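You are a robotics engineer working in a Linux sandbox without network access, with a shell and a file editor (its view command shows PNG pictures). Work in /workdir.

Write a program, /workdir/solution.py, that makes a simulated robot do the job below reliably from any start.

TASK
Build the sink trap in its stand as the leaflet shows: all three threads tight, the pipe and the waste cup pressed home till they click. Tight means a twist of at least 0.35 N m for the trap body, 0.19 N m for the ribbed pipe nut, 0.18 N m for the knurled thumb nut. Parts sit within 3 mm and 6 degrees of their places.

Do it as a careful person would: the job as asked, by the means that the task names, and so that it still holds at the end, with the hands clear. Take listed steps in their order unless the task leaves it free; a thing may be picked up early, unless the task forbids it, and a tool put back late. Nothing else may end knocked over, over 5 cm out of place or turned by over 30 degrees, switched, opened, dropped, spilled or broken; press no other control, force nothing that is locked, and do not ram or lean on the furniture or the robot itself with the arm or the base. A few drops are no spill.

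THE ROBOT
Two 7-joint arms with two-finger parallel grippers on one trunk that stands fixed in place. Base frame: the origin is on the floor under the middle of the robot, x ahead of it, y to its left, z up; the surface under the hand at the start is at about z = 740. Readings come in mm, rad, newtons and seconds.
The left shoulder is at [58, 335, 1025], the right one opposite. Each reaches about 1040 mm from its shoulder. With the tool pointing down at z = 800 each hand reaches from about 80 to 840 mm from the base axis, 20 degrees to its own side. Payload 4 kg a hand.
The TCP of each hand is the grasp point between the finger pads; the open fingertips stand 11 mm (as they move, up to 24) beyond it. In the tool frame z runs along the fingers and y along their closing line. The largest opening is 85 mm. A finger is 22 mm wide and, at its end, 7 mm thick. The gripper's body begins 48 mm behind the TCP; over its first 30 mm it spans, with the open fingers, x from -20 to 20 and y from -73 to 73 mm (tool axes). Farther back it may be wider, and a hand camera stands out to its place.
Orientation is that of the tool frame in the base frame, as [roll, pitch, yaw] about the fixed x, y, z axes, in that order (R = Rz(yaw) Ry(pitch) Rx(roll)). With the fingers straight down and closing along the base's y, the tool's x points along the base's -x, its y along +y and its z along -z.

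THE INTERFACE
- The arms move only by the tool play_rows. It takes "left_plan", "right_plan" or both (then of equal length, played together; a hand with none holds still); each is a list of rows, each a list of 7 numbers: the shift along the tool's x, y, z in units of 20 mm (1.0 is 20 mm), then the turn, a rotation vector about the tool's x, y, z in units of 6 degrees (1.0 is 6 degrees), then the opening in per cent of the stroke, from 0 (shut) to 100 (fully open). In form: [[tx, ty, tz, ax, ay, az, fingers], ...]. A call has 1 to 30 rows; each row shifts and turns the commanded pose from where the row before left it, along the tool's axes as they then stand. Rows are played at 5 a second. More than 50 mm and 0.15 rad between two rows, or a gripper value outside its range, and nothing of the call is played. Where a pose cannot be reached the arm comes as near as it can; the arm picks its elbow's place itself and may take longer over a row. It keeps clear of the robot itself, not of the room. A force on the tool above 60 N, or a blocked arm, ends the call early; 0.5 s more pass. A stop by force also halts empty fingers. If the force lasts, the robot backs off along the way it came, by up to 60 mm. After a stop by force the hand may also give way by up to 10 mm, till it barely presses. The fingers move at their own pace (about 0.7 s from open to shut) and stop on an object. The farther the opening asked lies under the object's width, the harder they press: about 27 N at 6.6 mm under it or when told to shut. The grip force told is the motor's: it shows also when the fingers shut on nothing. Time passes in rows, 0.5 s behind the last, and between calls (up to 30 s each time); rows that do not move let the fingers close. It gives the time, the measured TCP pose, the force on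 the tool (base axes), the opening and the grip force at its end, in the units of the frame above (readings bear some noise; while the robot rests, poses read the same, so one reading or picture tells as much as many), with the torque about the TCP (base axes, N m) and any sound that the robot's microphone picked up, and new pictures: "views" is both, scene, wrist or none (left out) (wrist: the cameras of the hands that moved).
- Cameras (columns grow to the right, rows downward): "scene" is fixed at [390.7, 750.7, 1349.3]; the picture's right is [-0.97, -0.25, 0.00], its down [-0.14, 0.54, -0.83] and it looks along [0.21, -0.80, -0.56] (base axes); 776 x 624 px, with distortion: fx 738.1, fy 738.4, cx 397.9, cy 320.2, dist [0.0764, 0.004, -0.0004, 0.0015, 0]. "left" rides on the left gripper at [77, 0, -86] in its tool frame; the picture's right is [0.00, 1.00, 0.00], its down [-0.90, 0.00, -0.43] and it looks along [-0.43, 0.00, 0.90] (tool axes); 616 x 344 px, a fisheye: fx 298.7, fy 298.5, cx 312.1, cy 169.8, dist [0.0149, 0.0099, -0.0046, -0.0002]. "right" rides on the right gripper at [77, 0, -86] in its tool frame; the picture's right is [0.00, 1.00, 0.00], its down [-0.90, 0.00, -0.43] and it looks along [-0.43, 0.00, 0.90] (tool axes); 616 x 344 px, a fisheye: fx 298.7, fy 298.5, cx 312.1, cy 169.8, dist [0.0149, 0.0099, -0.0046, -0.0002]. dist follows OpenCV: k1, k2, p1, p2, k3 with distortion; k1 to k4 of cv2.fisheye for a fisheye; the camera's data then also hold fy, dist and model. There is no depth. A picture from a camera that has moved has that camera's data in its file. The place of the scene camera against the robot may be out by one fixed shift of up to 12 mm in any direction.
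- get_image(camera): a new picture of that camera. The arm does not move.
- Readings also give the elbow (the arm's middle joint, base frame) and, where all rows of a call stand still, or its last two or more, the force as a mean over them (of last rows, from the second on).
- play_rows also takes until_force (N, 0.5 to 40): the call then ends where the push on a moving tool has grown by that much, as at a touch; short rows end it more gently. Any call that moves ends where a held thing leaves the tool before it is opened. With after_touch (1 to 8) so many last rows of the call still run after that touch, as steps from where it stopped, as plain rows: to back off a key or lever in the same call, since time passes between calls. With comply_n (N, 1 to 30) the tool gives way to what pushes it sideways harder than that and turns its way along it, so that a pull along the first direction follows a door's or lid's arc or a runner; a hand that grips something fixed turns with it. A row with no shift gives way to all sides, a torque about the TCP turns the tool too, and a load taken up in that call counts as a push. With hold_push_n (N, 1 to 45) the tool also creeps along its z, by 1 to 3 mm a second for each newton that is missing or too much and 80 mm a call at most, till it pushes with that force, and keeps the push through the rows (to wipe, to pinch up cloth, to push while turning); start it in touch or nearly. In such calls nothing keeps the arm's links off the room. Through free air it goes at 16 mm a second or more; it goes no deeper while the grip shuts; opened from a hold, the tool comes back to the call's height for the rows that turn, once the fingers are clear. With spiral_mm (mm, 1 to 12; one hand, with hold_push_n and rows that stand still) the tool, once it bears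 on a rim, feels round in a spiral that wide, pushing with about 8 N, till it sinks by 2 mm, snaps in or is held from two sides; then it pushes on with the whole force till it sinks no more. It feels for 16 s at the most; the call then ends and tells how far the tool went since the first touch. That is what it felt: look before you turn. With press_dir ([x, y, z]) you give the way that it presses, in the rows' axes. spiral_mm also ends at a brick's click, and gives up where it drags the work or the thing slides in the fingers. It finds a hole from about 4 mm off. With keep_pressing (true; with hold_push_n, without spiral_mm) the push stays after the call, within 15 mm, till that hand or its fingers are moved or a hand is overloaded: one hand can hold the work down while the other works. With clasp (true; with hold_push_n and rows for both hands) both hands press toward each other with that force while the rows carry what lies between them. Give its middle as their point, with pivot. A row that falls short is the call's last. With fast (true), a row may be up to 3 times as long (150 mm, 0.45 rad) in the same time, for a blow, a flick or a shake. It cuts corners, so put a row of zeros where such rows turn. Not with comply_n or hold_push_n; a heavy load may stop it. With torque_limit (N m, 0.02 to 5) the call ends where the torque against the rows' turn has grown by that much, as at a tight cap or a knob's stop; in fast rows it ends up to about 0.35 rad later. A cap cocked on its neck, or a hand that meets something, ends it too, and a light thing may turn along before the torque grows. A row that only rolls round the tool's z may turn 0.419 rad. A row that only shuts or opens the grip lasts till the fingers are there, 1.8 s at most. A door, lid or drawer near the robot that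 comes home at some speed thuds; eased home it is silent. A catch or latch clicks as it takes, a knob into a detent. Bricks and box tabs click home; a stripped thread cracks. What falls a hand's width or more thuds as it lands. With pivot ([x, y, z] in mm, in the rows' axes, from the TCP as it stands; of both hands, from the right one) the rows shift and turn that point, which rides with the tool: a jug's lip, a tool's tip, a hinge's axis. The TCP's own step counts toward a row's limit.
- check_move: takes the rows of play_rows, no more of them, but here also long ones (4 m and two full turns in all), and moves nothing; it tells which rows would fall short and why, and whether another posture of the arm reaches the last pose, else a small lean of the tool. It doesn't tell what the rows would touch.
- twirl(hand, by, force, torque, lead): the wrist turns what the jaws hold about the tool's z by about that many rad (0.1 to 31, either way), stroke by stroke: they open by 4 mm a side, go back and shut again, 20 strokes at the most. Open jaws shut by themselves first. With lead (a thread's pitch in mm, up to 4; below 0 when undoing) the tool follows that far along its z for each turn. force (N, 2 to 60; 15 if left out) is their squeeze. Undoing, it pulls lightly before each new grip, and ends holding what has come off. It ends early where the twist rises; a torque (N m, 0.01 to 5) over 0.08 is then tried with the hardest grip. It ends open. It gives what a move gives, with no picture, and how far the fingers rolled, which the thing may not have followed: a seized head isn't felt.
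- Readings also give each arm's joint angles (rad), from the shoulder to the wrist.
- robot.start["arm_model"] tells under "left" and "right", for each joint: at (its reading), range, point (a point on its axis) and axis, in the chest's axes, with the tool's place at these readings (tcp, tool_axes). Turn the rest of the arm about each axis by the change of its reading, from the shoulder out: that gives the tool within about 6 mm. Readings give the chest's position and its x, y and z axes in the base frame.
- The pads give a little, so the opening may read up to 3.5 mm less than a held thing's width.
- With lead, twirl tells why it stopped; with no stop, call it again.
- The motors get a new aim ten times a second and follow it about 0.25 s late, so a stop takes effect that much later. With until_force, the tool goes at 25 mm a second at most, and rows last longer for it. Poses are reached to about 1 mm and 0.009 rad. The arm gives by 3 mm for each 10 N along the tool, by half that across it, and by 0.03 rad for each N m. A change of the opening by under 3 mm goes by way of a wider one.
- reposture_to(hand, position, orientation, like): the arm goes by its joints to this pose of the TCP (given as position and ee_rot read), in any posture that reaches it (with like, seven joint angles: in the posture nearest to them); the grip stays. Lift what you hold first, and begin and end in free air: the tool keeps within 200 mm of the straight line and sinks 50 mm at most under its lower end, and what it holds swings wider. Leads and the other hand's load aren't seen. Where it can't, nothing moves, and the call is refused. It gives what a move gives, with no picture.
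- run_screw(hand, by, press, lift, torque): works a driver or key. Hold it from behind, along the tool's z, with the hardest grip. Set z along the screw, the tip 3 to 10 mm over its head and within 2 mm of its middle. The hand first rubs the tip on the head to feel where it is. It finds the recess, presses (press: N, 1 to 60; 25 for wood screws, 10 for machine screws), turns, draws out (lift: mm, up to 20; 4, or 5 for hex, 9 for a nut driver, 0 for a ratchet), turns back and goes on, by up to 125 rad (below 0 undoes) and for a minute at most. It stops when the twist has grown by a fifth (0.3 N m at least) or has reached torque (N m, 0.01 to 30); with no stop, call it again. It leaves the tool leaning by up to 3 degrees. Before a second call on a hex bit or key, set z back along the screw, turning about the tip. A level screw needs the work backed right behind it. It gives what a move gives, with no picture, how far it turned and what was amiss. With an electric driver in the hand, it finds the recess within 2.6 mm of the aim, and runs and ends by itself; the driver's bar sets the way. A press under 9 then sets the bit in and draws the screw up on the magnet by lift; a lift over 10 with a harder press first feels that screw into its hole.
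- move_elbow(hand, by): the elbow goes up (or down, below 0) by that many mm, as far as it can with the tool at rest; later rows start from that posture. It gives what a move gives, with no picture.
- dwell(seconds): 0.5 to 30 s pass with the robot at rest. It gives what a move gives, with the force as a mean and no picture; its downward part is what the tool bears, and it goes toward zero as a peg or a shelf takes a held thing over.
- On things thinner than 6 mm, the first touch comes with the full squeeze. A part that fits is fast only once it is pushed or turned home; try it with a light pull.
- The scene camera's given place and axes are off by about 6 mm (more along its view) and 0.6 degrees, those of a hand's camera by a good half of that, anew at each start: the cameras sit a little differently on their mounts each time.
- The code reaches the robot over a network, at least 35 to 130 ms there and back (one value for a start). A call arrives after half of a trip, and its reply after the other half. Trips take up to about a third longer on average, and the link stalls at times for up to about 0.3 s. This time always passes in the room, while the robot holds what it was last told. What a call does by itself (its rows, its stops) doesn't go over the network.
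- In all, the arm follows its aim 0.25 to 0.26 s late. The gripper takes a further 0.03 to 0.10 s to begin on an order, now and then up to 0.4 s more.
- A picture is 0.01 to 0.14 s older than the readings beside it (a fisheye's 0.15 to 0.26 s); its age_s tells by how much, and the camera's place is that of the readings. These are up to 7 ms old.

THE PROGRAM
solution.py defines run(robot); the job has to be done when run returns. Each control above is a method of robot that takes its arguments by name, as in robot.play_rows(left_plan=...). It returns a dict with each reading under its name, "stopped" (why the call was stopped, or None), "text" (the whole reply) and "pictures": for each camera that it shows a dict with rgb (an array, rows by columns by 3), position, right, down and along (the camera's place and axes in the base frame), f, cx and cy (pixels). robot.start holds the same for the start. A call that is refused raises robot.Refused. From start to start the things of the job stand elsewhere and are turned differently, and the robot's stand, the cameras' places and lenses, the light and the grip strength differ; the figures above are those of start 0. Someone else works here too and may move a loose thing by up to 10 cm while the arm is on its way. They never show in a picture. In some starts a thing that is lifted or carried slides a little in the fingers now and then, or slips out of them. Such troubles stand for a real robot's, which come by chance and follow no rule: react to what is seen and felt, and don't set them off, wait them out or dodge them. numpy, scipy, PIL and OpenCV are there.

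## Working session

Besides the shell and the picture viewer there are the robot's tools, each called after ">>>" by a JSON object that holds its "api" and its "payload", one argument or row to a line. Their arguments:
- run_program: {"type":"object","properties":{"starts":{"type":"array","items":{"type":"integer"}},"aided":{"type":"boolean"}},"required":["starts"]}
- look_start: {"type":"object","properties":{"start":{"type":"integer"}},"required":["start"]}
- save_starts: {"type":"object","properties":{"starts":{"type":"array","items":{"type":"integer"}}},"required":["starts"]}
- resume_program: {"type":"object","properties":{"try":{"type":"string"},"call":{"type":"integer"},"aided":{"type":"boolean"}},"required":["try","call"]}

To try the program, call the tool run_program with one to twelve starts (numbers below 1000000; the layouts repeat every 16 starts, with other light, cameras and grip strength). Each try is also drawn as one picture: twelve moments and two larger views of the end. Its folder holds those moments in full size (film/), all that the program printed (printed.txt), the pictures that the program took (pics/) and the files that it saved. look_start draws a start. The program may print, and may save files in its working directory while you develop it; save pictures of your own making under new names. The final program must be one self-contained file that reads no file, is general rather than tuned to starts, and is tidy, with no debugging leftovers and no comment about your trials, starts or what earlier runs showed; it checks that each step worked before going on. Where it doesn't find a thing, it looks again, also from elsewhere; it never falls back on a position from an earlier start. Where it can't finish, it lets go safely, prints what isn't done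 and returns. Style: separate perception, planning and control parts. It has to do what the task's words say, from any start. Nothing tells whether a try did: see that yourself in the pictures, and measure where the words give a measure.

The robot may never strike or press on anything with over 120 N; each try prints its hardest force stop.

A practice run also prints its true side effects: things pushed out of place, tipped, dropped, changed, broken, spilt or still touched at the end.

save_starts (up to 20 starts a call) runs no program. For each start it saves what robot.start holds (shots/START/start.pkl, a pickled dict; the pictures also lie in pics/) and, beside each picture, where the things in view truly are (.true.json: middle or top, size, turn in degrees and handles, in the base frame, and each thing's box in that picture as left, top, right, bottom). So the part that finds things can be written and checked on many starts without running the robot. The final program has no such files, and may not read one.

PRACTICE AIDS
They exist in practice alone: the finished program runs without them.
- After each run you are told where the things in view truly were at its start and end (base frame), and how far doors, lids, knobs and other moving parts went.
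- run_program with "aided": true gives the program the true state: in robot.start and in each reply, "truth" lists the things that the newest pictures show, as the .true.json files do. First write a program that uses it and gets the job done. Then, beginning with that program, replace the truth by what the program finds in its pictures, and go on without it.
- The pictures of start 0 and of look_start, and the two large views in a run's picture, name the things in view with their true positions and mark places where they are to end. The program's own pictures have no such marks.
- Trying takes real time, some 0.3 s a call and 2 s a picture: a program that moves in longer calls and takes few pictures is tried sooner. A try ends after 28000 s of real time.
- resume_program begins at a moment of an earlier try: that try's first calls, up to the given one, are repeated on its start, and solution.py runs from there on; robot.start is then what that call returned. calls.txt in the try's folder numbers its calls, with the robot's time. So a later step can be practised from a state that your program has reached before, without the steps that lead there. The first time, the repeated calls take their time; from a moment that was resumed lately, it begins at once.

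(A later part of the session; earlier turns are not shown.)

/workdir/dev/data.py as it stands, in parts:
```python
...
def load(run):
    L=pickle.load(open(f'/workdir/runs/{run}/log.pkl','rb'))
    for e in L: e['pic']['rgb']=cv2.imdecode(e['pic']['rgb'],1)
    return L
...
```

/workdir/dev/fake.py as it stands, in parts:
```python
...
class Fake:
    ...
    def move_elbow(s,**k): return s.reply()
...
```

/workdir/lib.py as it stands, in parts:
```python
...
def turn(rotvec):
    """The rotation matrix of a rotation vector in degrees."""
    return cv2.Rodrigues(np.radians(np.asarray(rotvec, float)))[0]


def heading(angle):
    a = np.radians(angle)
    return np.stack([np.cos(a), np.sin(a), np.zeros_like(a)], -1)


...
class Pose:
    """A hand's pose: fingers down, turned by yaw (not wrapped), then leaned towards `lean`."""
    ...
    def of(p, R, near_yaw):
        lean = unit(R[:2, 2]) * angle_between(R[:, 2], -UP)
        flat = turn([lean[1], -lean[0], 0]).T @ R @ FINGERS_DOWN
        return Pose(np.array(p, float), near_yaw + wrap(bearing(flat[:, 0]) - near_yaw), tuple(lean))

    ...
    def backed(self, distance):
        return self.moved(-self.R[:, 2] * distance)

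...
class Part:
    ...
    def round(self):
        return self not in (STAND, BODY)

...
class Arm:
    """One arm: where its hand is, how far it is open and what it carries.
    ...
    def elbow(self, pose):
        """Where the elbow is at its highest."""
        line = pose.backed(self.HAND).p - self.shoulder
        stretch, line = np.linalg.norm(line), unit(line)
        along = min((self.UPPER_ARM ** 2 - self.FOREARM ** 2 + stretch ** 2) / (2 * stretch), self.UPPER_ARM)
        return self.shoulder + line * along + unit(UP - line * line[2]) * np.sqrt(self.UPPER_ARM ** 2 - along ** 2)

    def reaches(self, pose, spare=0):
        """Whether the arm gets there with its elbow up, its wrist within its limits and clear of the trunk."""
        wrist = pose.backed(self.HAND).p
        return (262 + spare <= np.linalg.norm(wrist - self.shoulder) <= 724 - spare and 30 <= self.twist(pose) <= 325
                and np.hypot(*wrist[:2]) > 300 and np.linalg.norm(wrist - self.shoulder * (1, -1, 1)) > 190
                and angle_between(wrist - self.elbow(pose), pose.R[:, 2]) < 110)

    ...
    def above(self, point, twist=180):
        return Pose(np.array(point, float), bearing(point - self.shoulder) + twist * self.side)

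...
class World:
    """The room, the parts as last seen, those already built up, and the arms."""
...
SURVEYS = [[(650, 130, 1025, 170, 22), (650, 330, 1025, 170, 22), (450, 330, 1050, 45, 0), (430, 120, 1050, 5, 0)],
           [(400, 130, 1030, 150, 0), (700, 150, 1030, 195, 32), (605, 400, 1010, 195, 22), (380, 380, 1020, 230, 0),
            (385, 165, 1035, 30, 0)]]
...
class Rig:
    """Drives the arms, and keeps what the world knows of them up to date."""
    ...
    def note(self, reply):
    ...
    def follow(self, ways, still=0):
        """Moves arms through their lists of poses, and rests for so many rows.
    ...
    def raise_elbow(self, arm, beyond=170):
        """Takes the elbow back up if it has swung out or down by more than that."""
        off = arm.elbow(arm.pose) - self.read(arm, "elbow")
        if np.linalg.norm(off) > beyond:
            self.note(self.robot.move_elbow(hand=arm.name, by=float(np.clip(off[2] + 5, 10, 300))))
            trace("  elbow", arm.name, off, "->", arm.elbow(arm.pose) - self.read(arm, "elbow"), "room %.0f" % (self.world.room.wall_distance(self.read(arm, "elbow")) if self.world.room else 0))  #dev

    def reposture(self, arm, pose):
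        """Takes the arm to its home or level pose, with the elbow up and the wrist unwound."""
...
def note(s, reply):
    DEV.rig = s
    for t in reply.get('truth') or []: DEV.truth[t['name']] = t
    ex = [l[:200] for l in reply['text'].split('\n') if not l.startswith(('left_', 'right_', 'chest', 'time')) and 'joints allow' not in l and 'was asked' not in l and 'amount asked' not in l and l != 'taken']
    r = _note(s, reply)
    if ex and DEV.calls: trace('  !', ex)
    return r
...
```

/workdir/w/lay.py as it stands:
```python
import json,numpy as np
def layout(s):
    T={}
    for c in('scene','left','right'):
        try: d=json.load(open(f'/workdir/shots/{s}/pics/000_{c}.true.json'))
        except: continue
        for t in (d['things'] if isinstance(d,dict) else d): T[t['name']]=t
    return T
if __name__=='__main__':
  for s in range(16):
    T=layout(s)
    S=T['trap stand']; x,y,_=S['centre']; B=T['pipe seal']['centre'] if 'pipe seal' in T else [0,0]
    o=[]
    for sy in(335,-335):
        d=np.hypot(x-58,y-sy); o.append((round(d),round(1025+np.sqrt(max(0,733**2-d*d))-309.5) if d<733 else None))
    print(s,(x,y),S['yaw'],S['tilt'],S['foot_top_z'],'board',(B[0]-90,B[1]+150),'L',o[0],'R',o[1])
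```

```bash
cd /workdir; cat > dev/x_ik.py <<'E'

def _run(robot):
    log=[]
    class Spy:
        def __getattr__(s,n):
            a=getattr(robot,n)
            if n in ('start','Refused'): return a
            def g(**k):
                r=a(**k); log.append((n,k,{x:y for x,y in r.items() if x not in('pictures','truth')})); return r
            return g
    rig=Rig(Spy(),World()); w=rig.world; rnd=np.random.default_rng(1)
    for arm in w.arms: rig.reposture(arm,arm.home)
    for poses in SURVEYS[:1]:
        for x,y,z,yaw,lean in poses:
            rig.follow({arm:[Pose(np.array([x,y*arm.side,z],float),yaw*arm.side,(lean,0))] for arm in w.arms})
    rig.follow({arm:[arm.home] for arm in w.arms})
    for k in range(22):
        goals={}
        for arm in w.arms:
            while True:
                p=np.array([rnd.uniform(350,620),arm.side*rnd.uniform(170,380),rnd.uniform(930,1050)])
                g=Pose(p,arm.above(p,rnd.uniform(60,300)).yaw,tuple(heading(rnd.uniform(0,360))[:2]*rnd.choice([0,0,15,35])))
                if arm.reaches(g,25) and g.backed(309).p[1]*arm.side>150: break
            goals[arm]=[g]
        try:
            rig.follow(goals)
            if k%4==1:
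                for arm in w.arms: rig.note(rig.robot.move_elbow(hand=arm.name,by=300.0))
            if k%4==3:
                for arm in w.arms: rig.raise_elbow(arm,0)
        except Trouble as t: print(t)
    pickle.dump((robot.start['arm_model'],log),open('ik.pkl','wb'))
E
cat lib.py dev/x_ik.py > solution.py
```

```text
(no output)
```

>>> {"api": "run_program", "payload": {
  "starts": [3],
  "aided": true
}}

```text
start 3: the program ran to its end; ended at 165 s after 55 calls; force stops 0; side effects: none; picture: runs/054_start3/film.png
truly, at the start (base frame, mm): trap stand middle [729.0, -98.0, 769.0], turned 64.0 degrees; trap bowl middle [512.0, 8.0, 778.0], turned -11.0 degrees; bowl seal middle [705.0, 70.0, 756.0], turned -90.0 degrees; pipe seal middle [745.0, -240.0, 757.0], turned -90.0 degrees; sink gasket middle [650.0, -360.0, 756.0], turned -90.0 degrees; steel waste flange middle [522.0, -88.0, 754.0], turned 153.0 degrees; trap body middle [531.0, 230.0, 781.0], turned -29.0 degrees; inlet pipe middle [624.0, 151.0, 786.0], turned -46.0 degrees; ribbed pipe nut middle [618.0, 75.0, 756.0], turned 80.0 degrees; waste cup middle [792.0, -435.0, 771.0], turned -132.0 degrees; knurled thumb nut middle [708.0, -429.0, 762.0], turned 36.0 degrees; green drying board middle [655.0, -90.0, 747.0], turned -90.0 degrees
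truly, at the end (base frame, mm): trap stand middle [729.0, -98.0, 769.0], turned 64.0 degrees; trap bowl middle [512.0, 8.0, 778.0], turned -11.0 degrees; bowl seal middle [705.0, 70.0, 756.0], turned -90.0 degrees; pipe seal middle [745.0, -240.0, 757.0], turned -90.0 degrees; sink gasket middle [650.0, -360.0, 756.0], turned -90.0 degrees; steel waste flange middle [522.0, -88.0, 754.0], turned 153.0 degrees; trap body middle [531.0, 230.0, 781.0], turned -29.0 degrees; inlet pipe middle [624.0, 151.0, 786.0], turned -46.0 degrees; ribbed pipe nut middle [618.0, 75.0, 756.0], turned 80.0 degrees; waste cup middle [792.0, -435.0, 771.0], turned -132.0 degrees; knurled thumb nut middle [708.0, -429.0, 762.0], turned 36.0 degrees; green drying board middle [655.0, -90.0, 747.0], turned -90.0 degrees; sink trap leaflet middle [940.0, 6.0, 873.0], turned -88.0 degrees
time 164.5 cpu 2 calls 55 pics 0 MB 109
```

```bash
cd /workdir; cat > w/ik.py <<'E'
import sys,pickle; sys.path[:0]=['/workdir']
from lib import *
np.set_printoptions(precision=2,suppress=True,linewidth=200)
model,log=pickle.load(open('runs/054_start3/ik.pkl','rb'))
def fk(m,q):
    R=np.eye(3); t=np.zeros(3); ax=[]; pts=[]
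    for a,p,d in zip(np.array(m['axis']),np.array(m['point']),q-np.array(m['at'])):
        ax.append(R@a); pts.append(R@p+t)
        Q=cv2.Rodrigues(a/np.linalg.norm(a)*d)[0]; t=t+R@(p-Q@p); R=R@Q
    return R@m['tcp']+t, R@np.array(m['tool_axes']).T, np.array(ax), np.array(pts)
def sim(m,q,rows,W=np.ones(7),sub=4,pull=0,rest=None):
    p,R,_,_=fk(m,q); q=q.copy()
    for row in rows:
        p0,R0=p,R
        for s in np.linspace(0,1,sub+1)[1:]:
            p=p0+R0@np.array(row[:3])*20*s; R=R0@turn(np.array(row[3:6])*6*s)
            for it in range(2):
                pp,RR,ax,pts=fk(m,q)
                J=np.vstack([np.cross(ax,pp-pts).T/1000,ax.T])
                e=np.r_[(p-pp)/1000,cv2.Rodrigues(R@RR.T)[0].ravel()]
                Jp=(W[:,None]*J.T)@np.linalg.inv((J*W)@J.T+1e-6*np.eye(6))
                q=q+Jp@e
                if pull and it==0: q=q+(np.eye(7)-Jp@J)@(rest-q)*pull/sub
    return q
if __name__=='__main__':
  prev=None
  for k,(n,kw,r) in enumerate(log):
    for name,side in(('left',1),('right',-1)):
        m=model[name]; q1=np.array(r[name+'_joint angles'])
        if prev:
            q0=np.array(prev[name+'_joint angles']); arm=Arm(name,side)
            def off(rr):
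                R=Rotation.from_euler('xyz',rr[name+'_ee_rot']).as_matrix(); return np.array(rr[name+'_elbow'])-arm.elbow(Pose.of(rr[name+'_position'],R,0))
            if n=='play_rows' and name+'_plan' in kw:
                q=sim(m,q0,kw[name+'_plan'])
                print(k,name[0],len(kw[name+'_plan']),'q',q1,'err',q-q1,'elbow err %.0f'%np.linalg.norm(fk(m,q)[3][3]-fk(m,q1)[3][3]),'off',off(r).round(), 'short' if 'short' in r['text'] else '')
            elif n=='move_elbow' and kw['hand']==name: print(k,name[0],'ELBOW',round(kw['by']),off(prev).round(),off(r).round(),'dt %.1f'%(r['time']-prev['time']),r['text'].split('\n')[0][:100])
    prev=r
E
python3 w/ik.py
```

```text
2 l 10 q [ 0.34  0.53 -0.1   1.28  0.25  0.99 -0.35] err [ 0.04 -0.01  0.06  0.01 -0.05 -0.01  0.03] elbow err 8 off [ 4. 13.  0.] 
2 r 10 q [ 0.34  0.53 -0.1   1.3   0.25  0.98 -0.34] err [-0.04  0.   -0.06 -0.    0.04  0.01 -0.03] elbow err 8 off [  5. -12.   3.] 
3 l 6 q [-0.1   0.44 -0.15  1.45  0.09  0.87  0.11] err [ 0.    0.   -0.   -0.    0.01  0.01 -0.01] elbow err 0 off [ 1. 23. -1.] 
3 r 6 q [-0.1   0.44 -0.14  1.44  0.09  0.88  0.11] err [-0.01  0.   -0.01  0.    0.   -0.   -0.  ] elbow err 1 off [  1. -20.  -1.] 
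4 l 24 q [-0.49  0.26 -0.63  1.6   0.15  1.33  2.2 ] err [-0.01  0.   -0.02 -0.    0.01  0.   -0.01] elbow err 2 off [ 1. 53. -5.] 
4 r 24 q [-0.49  0.25 -0.62  1.6   0.14  1.33  2.2 ] err [-0.    0.01 -0.01 -0.01  0.01  0.   -0.01] elbow err 3 off [  4. -50.  -5.] 
5 l 7 q [-0.05  0.39 -0.84  1.49  0.29  1.39  2.26] err [-0.    0.01 -0.   -0.01  0.    0.   -0.  ] elbow err 2 off [ 55.  70. -11.] 
5 r 7 q [-0.04  0.41 -0.82  1.48  0.3   1.4   2.25] err [-0.02 -0.01 -0.01  0.   -0.01 -0.01  0.01] elbow err 4 off [ 55. -73. -11.] 
6 l 27 q [-0.35  0.11 -0.2   1.83  0.02  1.21  0.23] err [-0.02 -0.   -0.03  0.01  0.   -0.01 -0.  ] elbow err 1 off [-2.  7. -4.] 
6 r 27 q [-0.35  0.11 -0.19  1.84  0.01  1.19  0.24] err [-0.01 -0.   -0.02 -0.    0.01  0.   -0.01] elbow err 1 off [-2. -8. -1.] 
7 l 25 q [ 0.35  0.62  0.17  1.51  0.41  1.39 -2.3 ] err [ 0.01 -0.    0.01  0.   -0.01 -0.    0.01] elbow err 2 off [ -6. -21.  -0.] 
7 r 25 q [-0.2   0.61 -0.62  1.28  0.35  1.36  1.72] err [ 0.01 -0.01  0.03  0.   -0.02 -0.01  0.02] elbow err 4 off [ 23. -83. -15.] 
8 l 17 q [ 0.07  0.36 -0.29  1.72  0.12  1.07 -1.15] err [ 0. -0.  0. -0. -0.  0. -0.] elbow err 1 off [10. 32. -2.] 
8 r 17 q [-0.58  0.17 -0.51  1.89  0.09  1.11  1.53] err [-0.   -0.   -0.01  0.    0.   -0.   -0.  ] elbow err 2 off [ -5. -33.  -2.] 
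9 l ELBOW 300 [10. 32. -2.] [10. 32. -2.] dt 1.0 time: 43.2
10 r ELBOW 300 [ -5. -33.  -2.] [ -5. -33.  -2.] dt 0.8 time: 44.0
11 l 25 q [-0.21  0.04 -0.3   1.87  0.01  1.24 -0.39] err [-0.01 -0.   -0.    0.   -0.   -0.    0.01] elbow err 1 off [1. 4. 1.] 
11 r 25 q [-0.1   0.44 -0.12  1.51 -0.18  1.04 -0.87] err [ 0.01 -0.    0.01  0.   -0.01 -0.    0.01] elbow err 2 off [  0. -16.   3.] 
12 l 15 q [ 0.29  0.48 -0.12  1.75  0.78  1.08 -2.1 ] err [ 0.02 -0.    0.03  0.   -0.01 -0.01  0.01] elbow err 4 off [11. 20.  1.] 
12 r 15 q [-0.03  0.22  0.07  1.68 -0.04  1.5  -1.51] err [-0.01  0.01 -0.01 -0.    0.    0.    0.  ] elbow err 2 off [3. 4. 2.] 
13 l ELBOW 10 [11. 20.  1.] [11. 20.  1.] dt 0.9 time: 54.2
14 r ELBOW 10 [3. 4. 2.] [3. 4. 2.] dt 0.8 time: 55.0
15 l 6 q [-0.09  0.01 -0.18  1.96  0.01  1.18 -1.4 ] err [-0.02  0.01 -0.01 -0.01 -0.    0.01  0.01] elbow err 2 off [-3. -1. -4.] 
15 r 6 q [ 0.11  0.13  0.04  1.79 -0.01  1.23 -1.91] err [-0. -0. -0. -0.  0.  0. -0.] elbow err 0 off [1. 1. 3.] 
16 l 30 q [-0.23  0.65 -0.69  1.22  0.4   1.41  1.58] err [-0.   -0.01  0.01  0.01 -0.01 -0.01  0.01] elbow err 4 off [ 24.  92. -20.] 
16 r 30 q [-0.24  0.59 -0.12  1.12 -0.19  1.47 -0.53] err [-0.    0.   -0.01 -0.    0.01  0.   -0.01] elbow err 2 off [ -3. -19.   2.] 
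17 l 2 q [-0.23  0.68 -0.71  1.19  0.43  1.42  1.7 ] err [ 0.    0.    0.   -0.01  0.    0.01 -0.  ] elbow err 2 off [ 24.  94. -19.] 
17 r 2 q [-0.24  0.59 -0.12  1.12 -0.19  1.47 -0.53] err [0. 0. 0. 0. 0. 0. 0.] elbow err 0 off [ -3. -19.   2.] 
18 l ELBOW 300 [ 24.  94. -19.] [11. 56. -7.] dt 1.5 time: 66.0
19 r ELBOW 300 [ -3. -19.   2.] [ -3. -19.   2.] dt 0.8 time: 66.8
20 l 30 q [ 0.66  0.24  0.31  2.1   0.61  0.81 -1.6 ] err [ 0.01 -0.    0.01  0.   -0.    0.   -0.  ] elbow err 1 off [ -6. -23.   2.] 
20 r 30 q [-0.35  0.48 -0.7   1.49  0.09  1.43  1.26] err [ 0.   -0.    0.01  0.   -0.01 -0.01  0.01] elbow err 2 off [ 17. -85. -14.] 
21 l 8 q [ 0.83  0.22  0.42  2.24  0.76  0.78 -2.4 ] err [ 0.01  0.    0.01  0.    0.01 -0.   -0.01] elbow err 2 off [-13. -25.   1.] 
21 r 8 q [-0.35  0.48 -0.7   1.49  0.09  1.43  1.26] err [0. 0. 0. 0. 0. 0. 0.] elbow err 0 off [ 17. -85. -14.] 
22 l 30 q [ 0.29  0.26  0.12  1.92 -0.03  0.96 -0.51] err [-0.    0.    0.   -0.01 -0.01  0.01  0.01] elbow err 2 off [-1. -7.  0.] 
22 r 30 q [ 0.09  0.47  0.07  1.45 -0.04  1.22 -1.44] err [ 0. -0.  0.  0. -0.  0.  0.] elbow err 0 off [-1.  6.  1.] 
23 l 1 q [ 0.29  0.26  0.12  1.92 -0.03  0.96 -0.51] err [0. 0. 0. 0. 0. 0. 0.] elbow err 0 off [-1. -7.  0.] 
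23 r 1 q [ 0.1   0.47  0.09  1.45 -0.04  1.22 -1.49] err [ 0.   -0.   -0.    0.    0.   -0.01 -0.  ] elbow err 1 off [-2.  8.  0.] 
24 l ELBOW 10 [-1. -7.  0.] [-1. -7.  0.] dt 0.9 time: 84.0
25 r ELBOW 10 [-3.  8.  0.] [-3.  8.  0.] dt 0.9 time: 84.9
26 l 17 q [ 0.02  0.41  0.1   1.83 -0.63  1.25 -0.31] err [-0.02  0.   -0.03 -0.    0.01 -0.01 -0.01] elbow err 4 off [  1. -11.   3.] 
26 r 17 q [-0.07  0.27 -0.31  1.69  0.09  1.2   0.11] err [-0.01  0.01 -0.02 -0.01  0.01  0.01 -0.01] elbow err 3 off [  8. -29.  -1.] 
27 l 15 q [ 0.07  0.55  0.09  1.35 -0.05  1.25  0.27] err [ 0.   -0.01  0.01  0.01 -0.   -0.01  0.  ] elbow err 2 off [ -1. -11.   3.] 
27 r 15 q [-0.09  0.24 -0.46  1.88  0.13  1.04  0.65] err [-0.01  0.   -0.01 -0.   -0.    0.    0.01] elbow err 1 off [ 13. -36.  -2.] 
28 l ELBOW 300 [ -1. -11.   3.] [-1. -5.  0.] dt 0.9 time: 93.4
29 r ELBOW 300 [ 13. -36.  -2.] [ 13. -36.  -2.] dt 0.9 time: 94.3
30 l 14 q [ 0.19  0.62  0.39  1.09 -0.23  1.47 -0.92] err [ 0.    0.    0.01 -0.   -0.    0.    0.  ] elbow err 1 off [  3. -44.   2.] 
30 r 14 q [-0.56  0.57 -0.43  1.72 -0.49  0.94  0.67] err [ 0.02 -0.01  0.04  0.01 -0.03 -0.    0.02] elbow err 7 off [-13. -67.  -9.] 
31 l 25 q [-0.42  0.14 -0.04  1.98 -0.61  1.26  1.68] err [ 0.01  0.01  0.01 -0.   -0.    0.    0.  ] elbow err 2 off [-3.  6.  0.] 
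31 r 25 q [-0.26  0.06 -0.36  2.08  0.32  0.9   0.46] err [-0.02  0.   -0.01  0.    0.   -0.    0.01] elbow err 1 off [ 2. -9.  1.] 
32 l ELBOW 10 [-3.  6.  0.] [0. 5. 2.] dt 0.9 time: 104.2
33 r ELBOW 10 [ 2. -9.  1.] [ 2. -9.  1.] dt 0.9 time: 105.1
34 l 22 q [-0.05  0.16 -0.07  2.02  0.01  0.97  0.46] err [ 0.    0.   -0.    0.    0.   -0.   -0.01] elbow err 0 off [1. 5. 1.] 
34 r 22 q [-0.03  0.7   0.01  1.16  0.1   1.89 -0.86] err [-0.01  0.   -0.02 -0.    0.01 -0.   -0.01] elbow err 2 off [-1. -2.  2.] 
35 l 15 q [ 0.02  0.02 -0.22  1.88  0.06  0.98  1.2 ] err [-0.   -0.   -0.    0.01 -0.   -0.01  0.01] elbow err 2 off [1. 3. 2.] 
35 r 15 q [-0.18  0.75 -0.46  1.23  0.18  1.82  0.3 ] err [ 0.01 -0.    0.02 -0.   -0.01  0.    0.01] elbow err 2 off [  8. -70. -10.] 
36 l ELBOW 300 [1. 3. 2.] [2. 3. 2.] dt 0.9 time: 114.6
37 r ELBOW 300 [  8. -70. -10.] [  6. -54.  -4.] dt 1.2 time: 115.8
38 l 10 q [-0.32  0.09  0.08  1.95 -0.57  1.4   1.7 ] err [-0.  0. -0. -0. -0.  0. -0.] elbow err 0 off [ 1. -1.  2.] 
38 r 10 q [-0.44  0.27 -0.43  1.98  0.14  0.92  0.69] err [-0.01 -0.   -0.    0.   -0.   -0.   -0.  ] elbow err 1 off [  0. -39.  -1.] 
39 l 28 q [ 0.1   0.17  0.19  1.82 -0.03  1.15 -1.23] err [ 0.  0.  0. -0. -0.  0.  0.] elbow err 0 off [-0. -7.  2.] 
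39 r 28 q [ 0.04  0.59 -0.45  1.31  0.25  1.29  0.36] err [-0.    0.   -0.01 -0.01  0.01  0.01 -0.01] elbow err 2 off [ 24. -58.  -7.] 
40 l ELBOW 10 [-0. -7.  2.] [ -2. -10.   1.] dt 0.9 time: 125.5
41 r ELBOW 11 [ 24. -58.  -6.] [  9. -28.  -1.] dt 1.4 time: 126.9
42 l 22 q [ 0.02  0.07 -0.1   1.99 -0.28  1.    0.84] err [ 0. -0.  0.  0.  0. -0.  0.] elbow err 0 off [ 4.  5. -1.] 
42 r 22 q [ 0.1   0.53 -0.1   1.33  0.33  1.29  0.62] err [-0.    0.    0.   -0.01 -0.    0.01  0.  ] elbow err 1 off [  2. -17.  -1.] 
43 l 14 q [ 0.28  0.2  -0.12  1.63  0.03  1.31 -0.17] err [ 0.    0.    0.    0.   -0.    0.   -0.01] elbow err 1 off [ 5. 10. -1.] 
43 r 14 q [-0.33  0.13  0.03  2.1  -0.34  0.86  0.43] err [ 0.    0.    0.    0.01 -0.   -0.01  0.  ] elbow err 0 off [-3.  0. -2.] 
44 l ELBOW 300 [ 5. 10. -1.] [ 5. 10. -1.] dt 0.9 time: 136.2
45 r ELBOW 300 [-2. -1. -2.] [-2. -1. -2.] dt 0.9 time: 137.1
46 l 19 q [ 0.33  0.32  0.25  1.48 -0.08  1.35 -1.81] err [ 0. -0.  0. -0.  0.  0.  0.] elbow err 0 off [ -4. -22.  -1.] 
46 r 19 q [-0.31  0.75 -0.28  1.18  0.01  1.41  1.62] err [ 0.    0.01  0.   -0.01 -0.    0.01  0.  ] elbow err 3 off [ -7. -42.  -3.] 
47 l 29 q [ 0.14  0.23 -0.21  1.94  0.29  1.14  0.62] err [ 0.    0.   -0.   -0.   -0.    0.01 -0.  ] elbow err 1 off [ 8. 20.  2.] 
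47 r 29 q [-0.19  0.5  -0.38  1.38  0.19  1.3   1.81] err [ 0. -0.  0.  0. -0. -0. -0.] elbow err 1 off [  6. -49.  -5.] 
48 l ELBOW 10 [ 8. 20.  2.] [ 8. 18. -1.] dt 0.8 time: 148.9
49 r ELBOW 10 [  6. -49.  -5.] [  6. -49.  -5.] dt 1.0 time: 149.9
50 l 13 q [-0.02  0.53 -0.45  1.43  0.24  1.24  1.83] err [-0.02  0.   -0.04  0.    0.02 -0.   -0.02] elbow err 5 off [21. 57. -7.] 
50 r 13 q [-0.01  0.26 -0.2   1.59  0.05  1.29  0.73] err [ 0.  0.  0.  0.  0. -0. -0.] elbow err 1 off [  4. -18.  -1.] 
51 l 30 q [ 0.04  0.57  0.06  1.51 -0.56  1.12 -0.43] err [ 0.01  0.    0.01 -0.   -0.    0.01  0.  ] elbow err 3 off [ 2. -3.  1.] 
51 r 30 q [ 0.29  0.15  0.07  1.95 -0.02  1.04 -1.53] err [-0.   -0.   -0.    0.    0.   -0.   -0.01] elbow err 0 off [1. 2. 2.] 
52 l 12 q [ 0.06  0.63  0.19  1.53 -0.79  1.19 -1.17] err [-0.  0.  0. -0. -0.  0.  0.] elbow err 1 off [  1. -24.  -2.] 
52 r 12 q [ 0.29  0.15  0.07  1.95 -0.02  1.04 -1.53] err [0. 0. 0. 0. 0. 0. 0.] elbow err 0 off [1. 2. 2.] 
53 l ELBOW 300 [  1. -24.  -2.] [  0. -25.  -2.] dt 0.9 time: 163.6
54 r ELBOW 300 [1. 2. 2.] [1. 2. 2.] dt 0.9 time: 164.5
```

```bash
cd /workdir; cat dev/fake.py; python3 - <<'E'
import pickle,numpy as np
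np.set_printoptions(precision=2,suppress=True,linewidth=200)
import sys; sys.path[:0]=['/workdir/w','/workdir']
from ik import *
for n,kw,r in log[:12:2]:
    for name in('left','right'):
        p,R,ax,pts=fk(model[name],np.array(r[name+'_joint angles']))
        C=np.array(r['chest axes']).T; o=np.array(r['chest position'])
        print(name, C@p+o-r[name+'_position'], C@pts[3]+o-r[name+'_elbow'], np.array(r[name+'_joint angles']))
print([k for k in log[0][2]])
E
grep -h "leant" runs/04[0-9]*/trace.txt runs/053*/trace.txt | head; grep -h holder runs/048*/trace.txt | head -12
```

```text
"""kinematic dry run: planner + job logic with true places"""
import sys,time,pickle,glob,json; sys.path[:0]=['/workdir','/workdir/dev','/workdir/w']
import lib; from lib import *
from lay import layout
def true_places(s):
    T=layout(s); B=np.array(T['pipe seal']['centre'][:2])-[90,-150]
    if 'green drying board' in T: B=np.array(T['green drying board']['centre'][:2])
    room=Room(B,Place(np.array([B[0]+185,B[1],740.]),turn([0,-60,0]))); P={}
    for part,n in TRUE_NAMES.items():
        if n not in T: print('not in truth',n); t=dict(centre=[500,-450,760],yaw=0,tilt=0)
        else: t=T[n]
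        c=np.array(t['centre'],float)
        if part is BODY: c=c-heading(t['yaw'])*10.5
        R=turn(UP*t['yaw'])@turn([0,t['tilt'],0])
        if 2<t['tilt']<30: R=turn([0,-t['tilt'],0])@turn(UP*t['yaw'])
        P[part]=room.rest(part,R,c)
    return room,P
class Fake:
    class Refused(Exception): pass
    def __init__(s,n):
        s.t=0; s.pose={a.name:a.home for a in World().arms}; s.op={'left':85,'right':85}; s.start=s.reply(); s.turned={}
    def reply(s,stopped=None,text=''):
        r=dict(time=s.t,stopped=stopped,text=text)
        for a in World().arms if not hasattr(s,'arms') else s.arms:
            P=s.pose[a.name]; h=a.name
            r.update({h+'_position':P.p,h+'_ee_rot':Rotation.from_matrix(P.R).as_euler('xyz'),h+'_opening':s.op[h],h+'_joint angles':[0]*6+[np.radians(180-a.twist(P))],h+'_elbow':a.elbow(P),h+'_force':[0,0,0],h+'_moment':[0,0,0],h+'_finger_force':0})
        return r
    def play_rows(s,**k):
        w=DEV.rig.world; s.arms=w.arms; text=''; stopped=None
        for a in w.arms:
            rows=k.get(a.name+'_plan')
            if not rows: continue
            n=len(rows); assert n<=30
            for r in rows:
                P=s.pose[a.name]; r=np.array(r); ang=np.linalg.norm(r[3:6])*6
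                assert np.linalg.norm(r[:3])<=2.5 and (ang<8.59 or np.linalg.norm(r[3:5])<1e-6 and ang<24),r
                Q=Pose.of(P.p+P.R@r[:3]*20,P.R@turn(r[3:6]*6),P.yaw)
                if k.get('until_force') and a.part and a.part in GOES_ON and GOES_ON[a.part] in w.built and np.linalg.norm((w.seat(a.part).p-carried_by(Q,a.hold).p)[:2])<8:
                    if carried_by(Q,a.hold).p[2]<w.seat(a.part).p[2]+(THREADS[a.part].travel if a.part in THREADS else 0)-1: stopped='asked'; text='heard: snap'; break
                s.pose[a.name]=Q
                if not 250<a.stretch(Q)<738 or not 5<a.twist(Q)<355: print('   OUT OF REACH',a.name,Q,a.stretch(Q),a.twist(Q))
                if not k.get('until_force') and np.linalg.norm(r[:3])>.6:
                    g=w.clearance(a,Q,s.op[a.name],now=True)
                    if g<0: print('   HIT',a.name,Q,round(g,1),a.part and a.part.name,[f.name for f in traceback.extract_stack()[-7:-3]])
            op=rows[-1][6]*.85
            if op==0 and s.op[a.name]>0 and not a.part and n==1 and not np.any(np.abs(rows[0][:6])>1e-6) and 'fingers' in [x.name for x in traceback.extract_stack()]:
                f=sys._getframe()
                while not any(x in f.f_locals for x in('grasp','grip')) and f.f_code.co_name!='hold_tower': f=f.f_back
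                L=f.f_locals; op=(L['grasp'].grip if 'grasp' in L else L.get('grip') or GRIPS[L['part']]).width
            s.op[a.name]=op or s.op[a.name]
        if k.get('torque_limit') and len(rows)>=15 and abs(rows[0][5])<.6: stopped='asked'
        s.t+=n*.2+.7
        return s.reply(stopped,text)
    def check_move(s,**k): return dict(text='ok')
    def dwell(s,seconds): s.t+=seconds; return s.reply()
    def move_elbow(s,**k): return s.reply()
    def reposture_to(s,**k):
        a=getattr(DEV.rig.world,k['hand']); s.pose[a.name]=a.pose_at(np.array(k['position']),Rotation.from_euler('xyz',k['orientation']).as_matrix()); s.t+=8; return s.reply()
def dry(n):
    room,P=true_places(n)
    class V:
        def __init__(s,arm): s.mount=arm.mount
    Rig.look=lambda s,arm:V(arm)
    lib.find_room=lambda v:room; lib.refit_room=lambda v,r:r
    lib.find_parts=lambda v,r,parts,k:{p:P[p] for p in parts}
    lib.fit_mount=lambda v,r,s,p,o:p; lib.find_again=lambda v,r,pt,p,o:p; lib.find_in_hand=lambda v,p,h:h
    lib.find_upright=lambda v,pt,p,*o:p; cnt=itertools.count()
    lib.find_seal=lambda v,s,p,r,o:p.moved(np.array([2.,-2,4])*(next(cnt)%3<2))
    moved=[]; sd=lib.set_down
    def set_down(rig,arm): moved.append(arm.part.name); sd(rig,arm)
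    lib.set_down=set_down
    t=time.process_time(); f=Fake(n); lib._run(f); lib.set_down=sd
    print('== layout',n,'sim %.0f cpu %.0f'%(f.t,time.process_time()-t),'site',DEV.rig.world.site,moved,flush=True)
if __name__=='__main__':
    for n in sys.argv[1:]: dry(int(n))
left [0.38 0.1  0.5 ] [-0.06  2.89 -1.66] [-0.12  0.1   0.06  1.84 -0.01  1.2   0.27]
right [-0.09  0.36  0.68] [ 1.66 -1.53 -0.91] [-0.43  0.5  -1.04  1.44  0.43  1.44  2.54]
left [ 0.1  -0.21 -0.01] [2.86 1.29 1.28] [ 0.34  0.53 -0.1   1.28  0.25  0.99 -0.35]
right [ 0.24  0.26 -0.07] [ 1.9  -2.27 -1.62] [ 0.34  0.53 -0.1   1.3   0.25  0.98 -0.34]
left [ 0.08 -0.2   0.18] [ 3.04 -1.5   0.92] [-0.49  0.26 -0.63  1.6   0.15  1.33  2.2 ]
right [ 0.44 -0.01  0.25] [-0.86  0.58  0.87] [-0.49  0.25 -0.62  1.6   0.14  1.33  2.2 ]
left [-0.34 -0.05  0.46] [-0.37  1.4   4.38] [-0.35  0.11 -0.2   1.83  0.02  1.21  0.23]
right [ 0.02 -0.16  0.25] [-0.1  -0.24  0.9 ] [-0.35  0.11 -0.19  1.84  0.01  1.19  0.24]
left [0.71 0.12 0.13] [1.64 0.96 0.28] [ 0.07  0.36 -0.29  1.72  0.12  1.07 -1.15]
right [-0.28  0.01 -0.32] [3.03 2.31 0.43] [-0.58  0.17 -0.51  1.89  0.09  1.11  1.53]
left [-0.02  0.66  0.29] [0.86 1.3  0.57] [ 0.06  0.36 -0.29  1.73  0.12  1.07 -1.15]
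right [-0.13  0.74  0.28] [2.42 2.87 0.57] [-0.58  0.17 -0.51  1.89  0.09  1.11  1.53]
['stopped', 'text', 'time', 'left_position', 'left_ee_rot', 'left_force', 'left_moment', 'left_opening', 'left_finger_force', 'left_joint angles', 'left_elbow', 'right_position', 'right_ee_rot', 'right_force', 'right_moment', 'right_opening', 'right_finger_force', 'right_joint angles', 'right_elbow', 'chest position', 'chest axes']
 198 #109   ! ['the right upper arm leant on something, up to 49 N', 'hardest press of base, trunk or arm so far: 36 N', 'stops so far: 1', 'stopped in row 2 (right hand): the arm was blocked; the commanded pose is now the measured one']
 201 #110   ! ['the right upper arm leant on something, up to 12 N', 'hardest press of base, trunk or arm so far: 36 N', 'stops so far: 1']
 202 #111   ! ['the right upper arm leant on something, up to 11 N', 'hardest press of base, trunk or arm so far: 36 N', 'stops so far: 1']
 203 #112   ! ['the right upper arm leant on something, up to 54 N', 'hardest press of base, trunk or arm so far: 45 N', 'stops so far: 2', 'stopped in row 2 (right hand): the arm was blocked; the commanded pose is now the measured one']
 203 #113   ! ['the right upper arm leant on something, up to 10 N', 'hardest press of base, trunk or arm so far: 45 N', 'stops so far: 2']
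 204 #114   ! ['the right upper arm leant on something, up to 10 N', 'hardest press of base, trunk or arm so far: 45 N', 'stops so far: 2']
 206 #115   ! ['the right upper arm leant on something, up to 42 N', 'hardest press of base, trunk or arm so far: 45 N', 'stops so far: 3', 'stopped in row 5 (right hand): the arm was blocked; the commanded pose is now the measured one']
 208 #116   ! ['the right upper arm leant on something, up to 11 N', 'hardest press of base, trunk or arm so far: 45 N', 'stops so far: 3']
 210 #117   ! ['the right upper arm leant on something, up to 10 N', 'hardest press of base, trunk or arm so far: 45 N', 'stops so far: 3']
 211 #118   ! ['the right upper arm leant on something, up to 51 N', 'hardest press of base, trunk or arm so far: 45 N', 'stops so far: 4', 'stopped in row 2 (right hand): the arm was blocked (upper arm on something outside); the commanded pose is now the measured one']
 254 #145   holder [-0.3  1.2 -0.2  1.9  1.5 -1.2 -0. ] [ 437.2  441.7 1168.4]
 574 #314   holder [-0.3  1.2 -0.3  1.9  1.6 -1.1 -0. ] [ 432.9  471.2 1162.8]
 855 #464   holder [-0.3  1.  -0.3  2.   1.5 -1.3 -0.2] [ 383.7  446.8 1265.8]
 245 #137   holder [-0.4  1.3 -0.1  2.3  1.6 -1.3  0.4] [ 422.3  506.2 1142.3]
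 564 #304   holder [-0.5  1.3 -0.2  2.2  1.6 -1.2  0.4] [ 406.6  538.3 1139.8]
 833 #449   holder [-0.7  1.  -0.4  2.4  1.7 -1.2  0.2] [ 339.6  552.3 1246.9]
 246 #142   holder [-0.1  1.4 -0.4  2.3  1.1 -1.3  0.6] [ 469.5  360.8 1115. ]
 550 #315   holder [ 0.   1.3 -0.3  2.3  1.1 -1.4  0.5] [ 469.8  331.1 1125.4]
 949 #562   holder [-0.   1.  -0.3  2.4  1.1 -1.4  0.4] [ 414.6  335.3 1247.6]
 241 #136   holder [-0.3  1.3 -0.3  1.6  1.8 -1.2 -0.4] [ 445.2  450.  1147.3]
 627 #368   holder [-0.3  1.3 -0.3  1.6  1.8 -1.2 -0.4] [ 442.3  448.9 1148.2]
 990 #571   holder [-0.3  1.1 -0.3  1.6  1.8 -1.3 -0.5] [ 402.6  451.8 1232.9]
```

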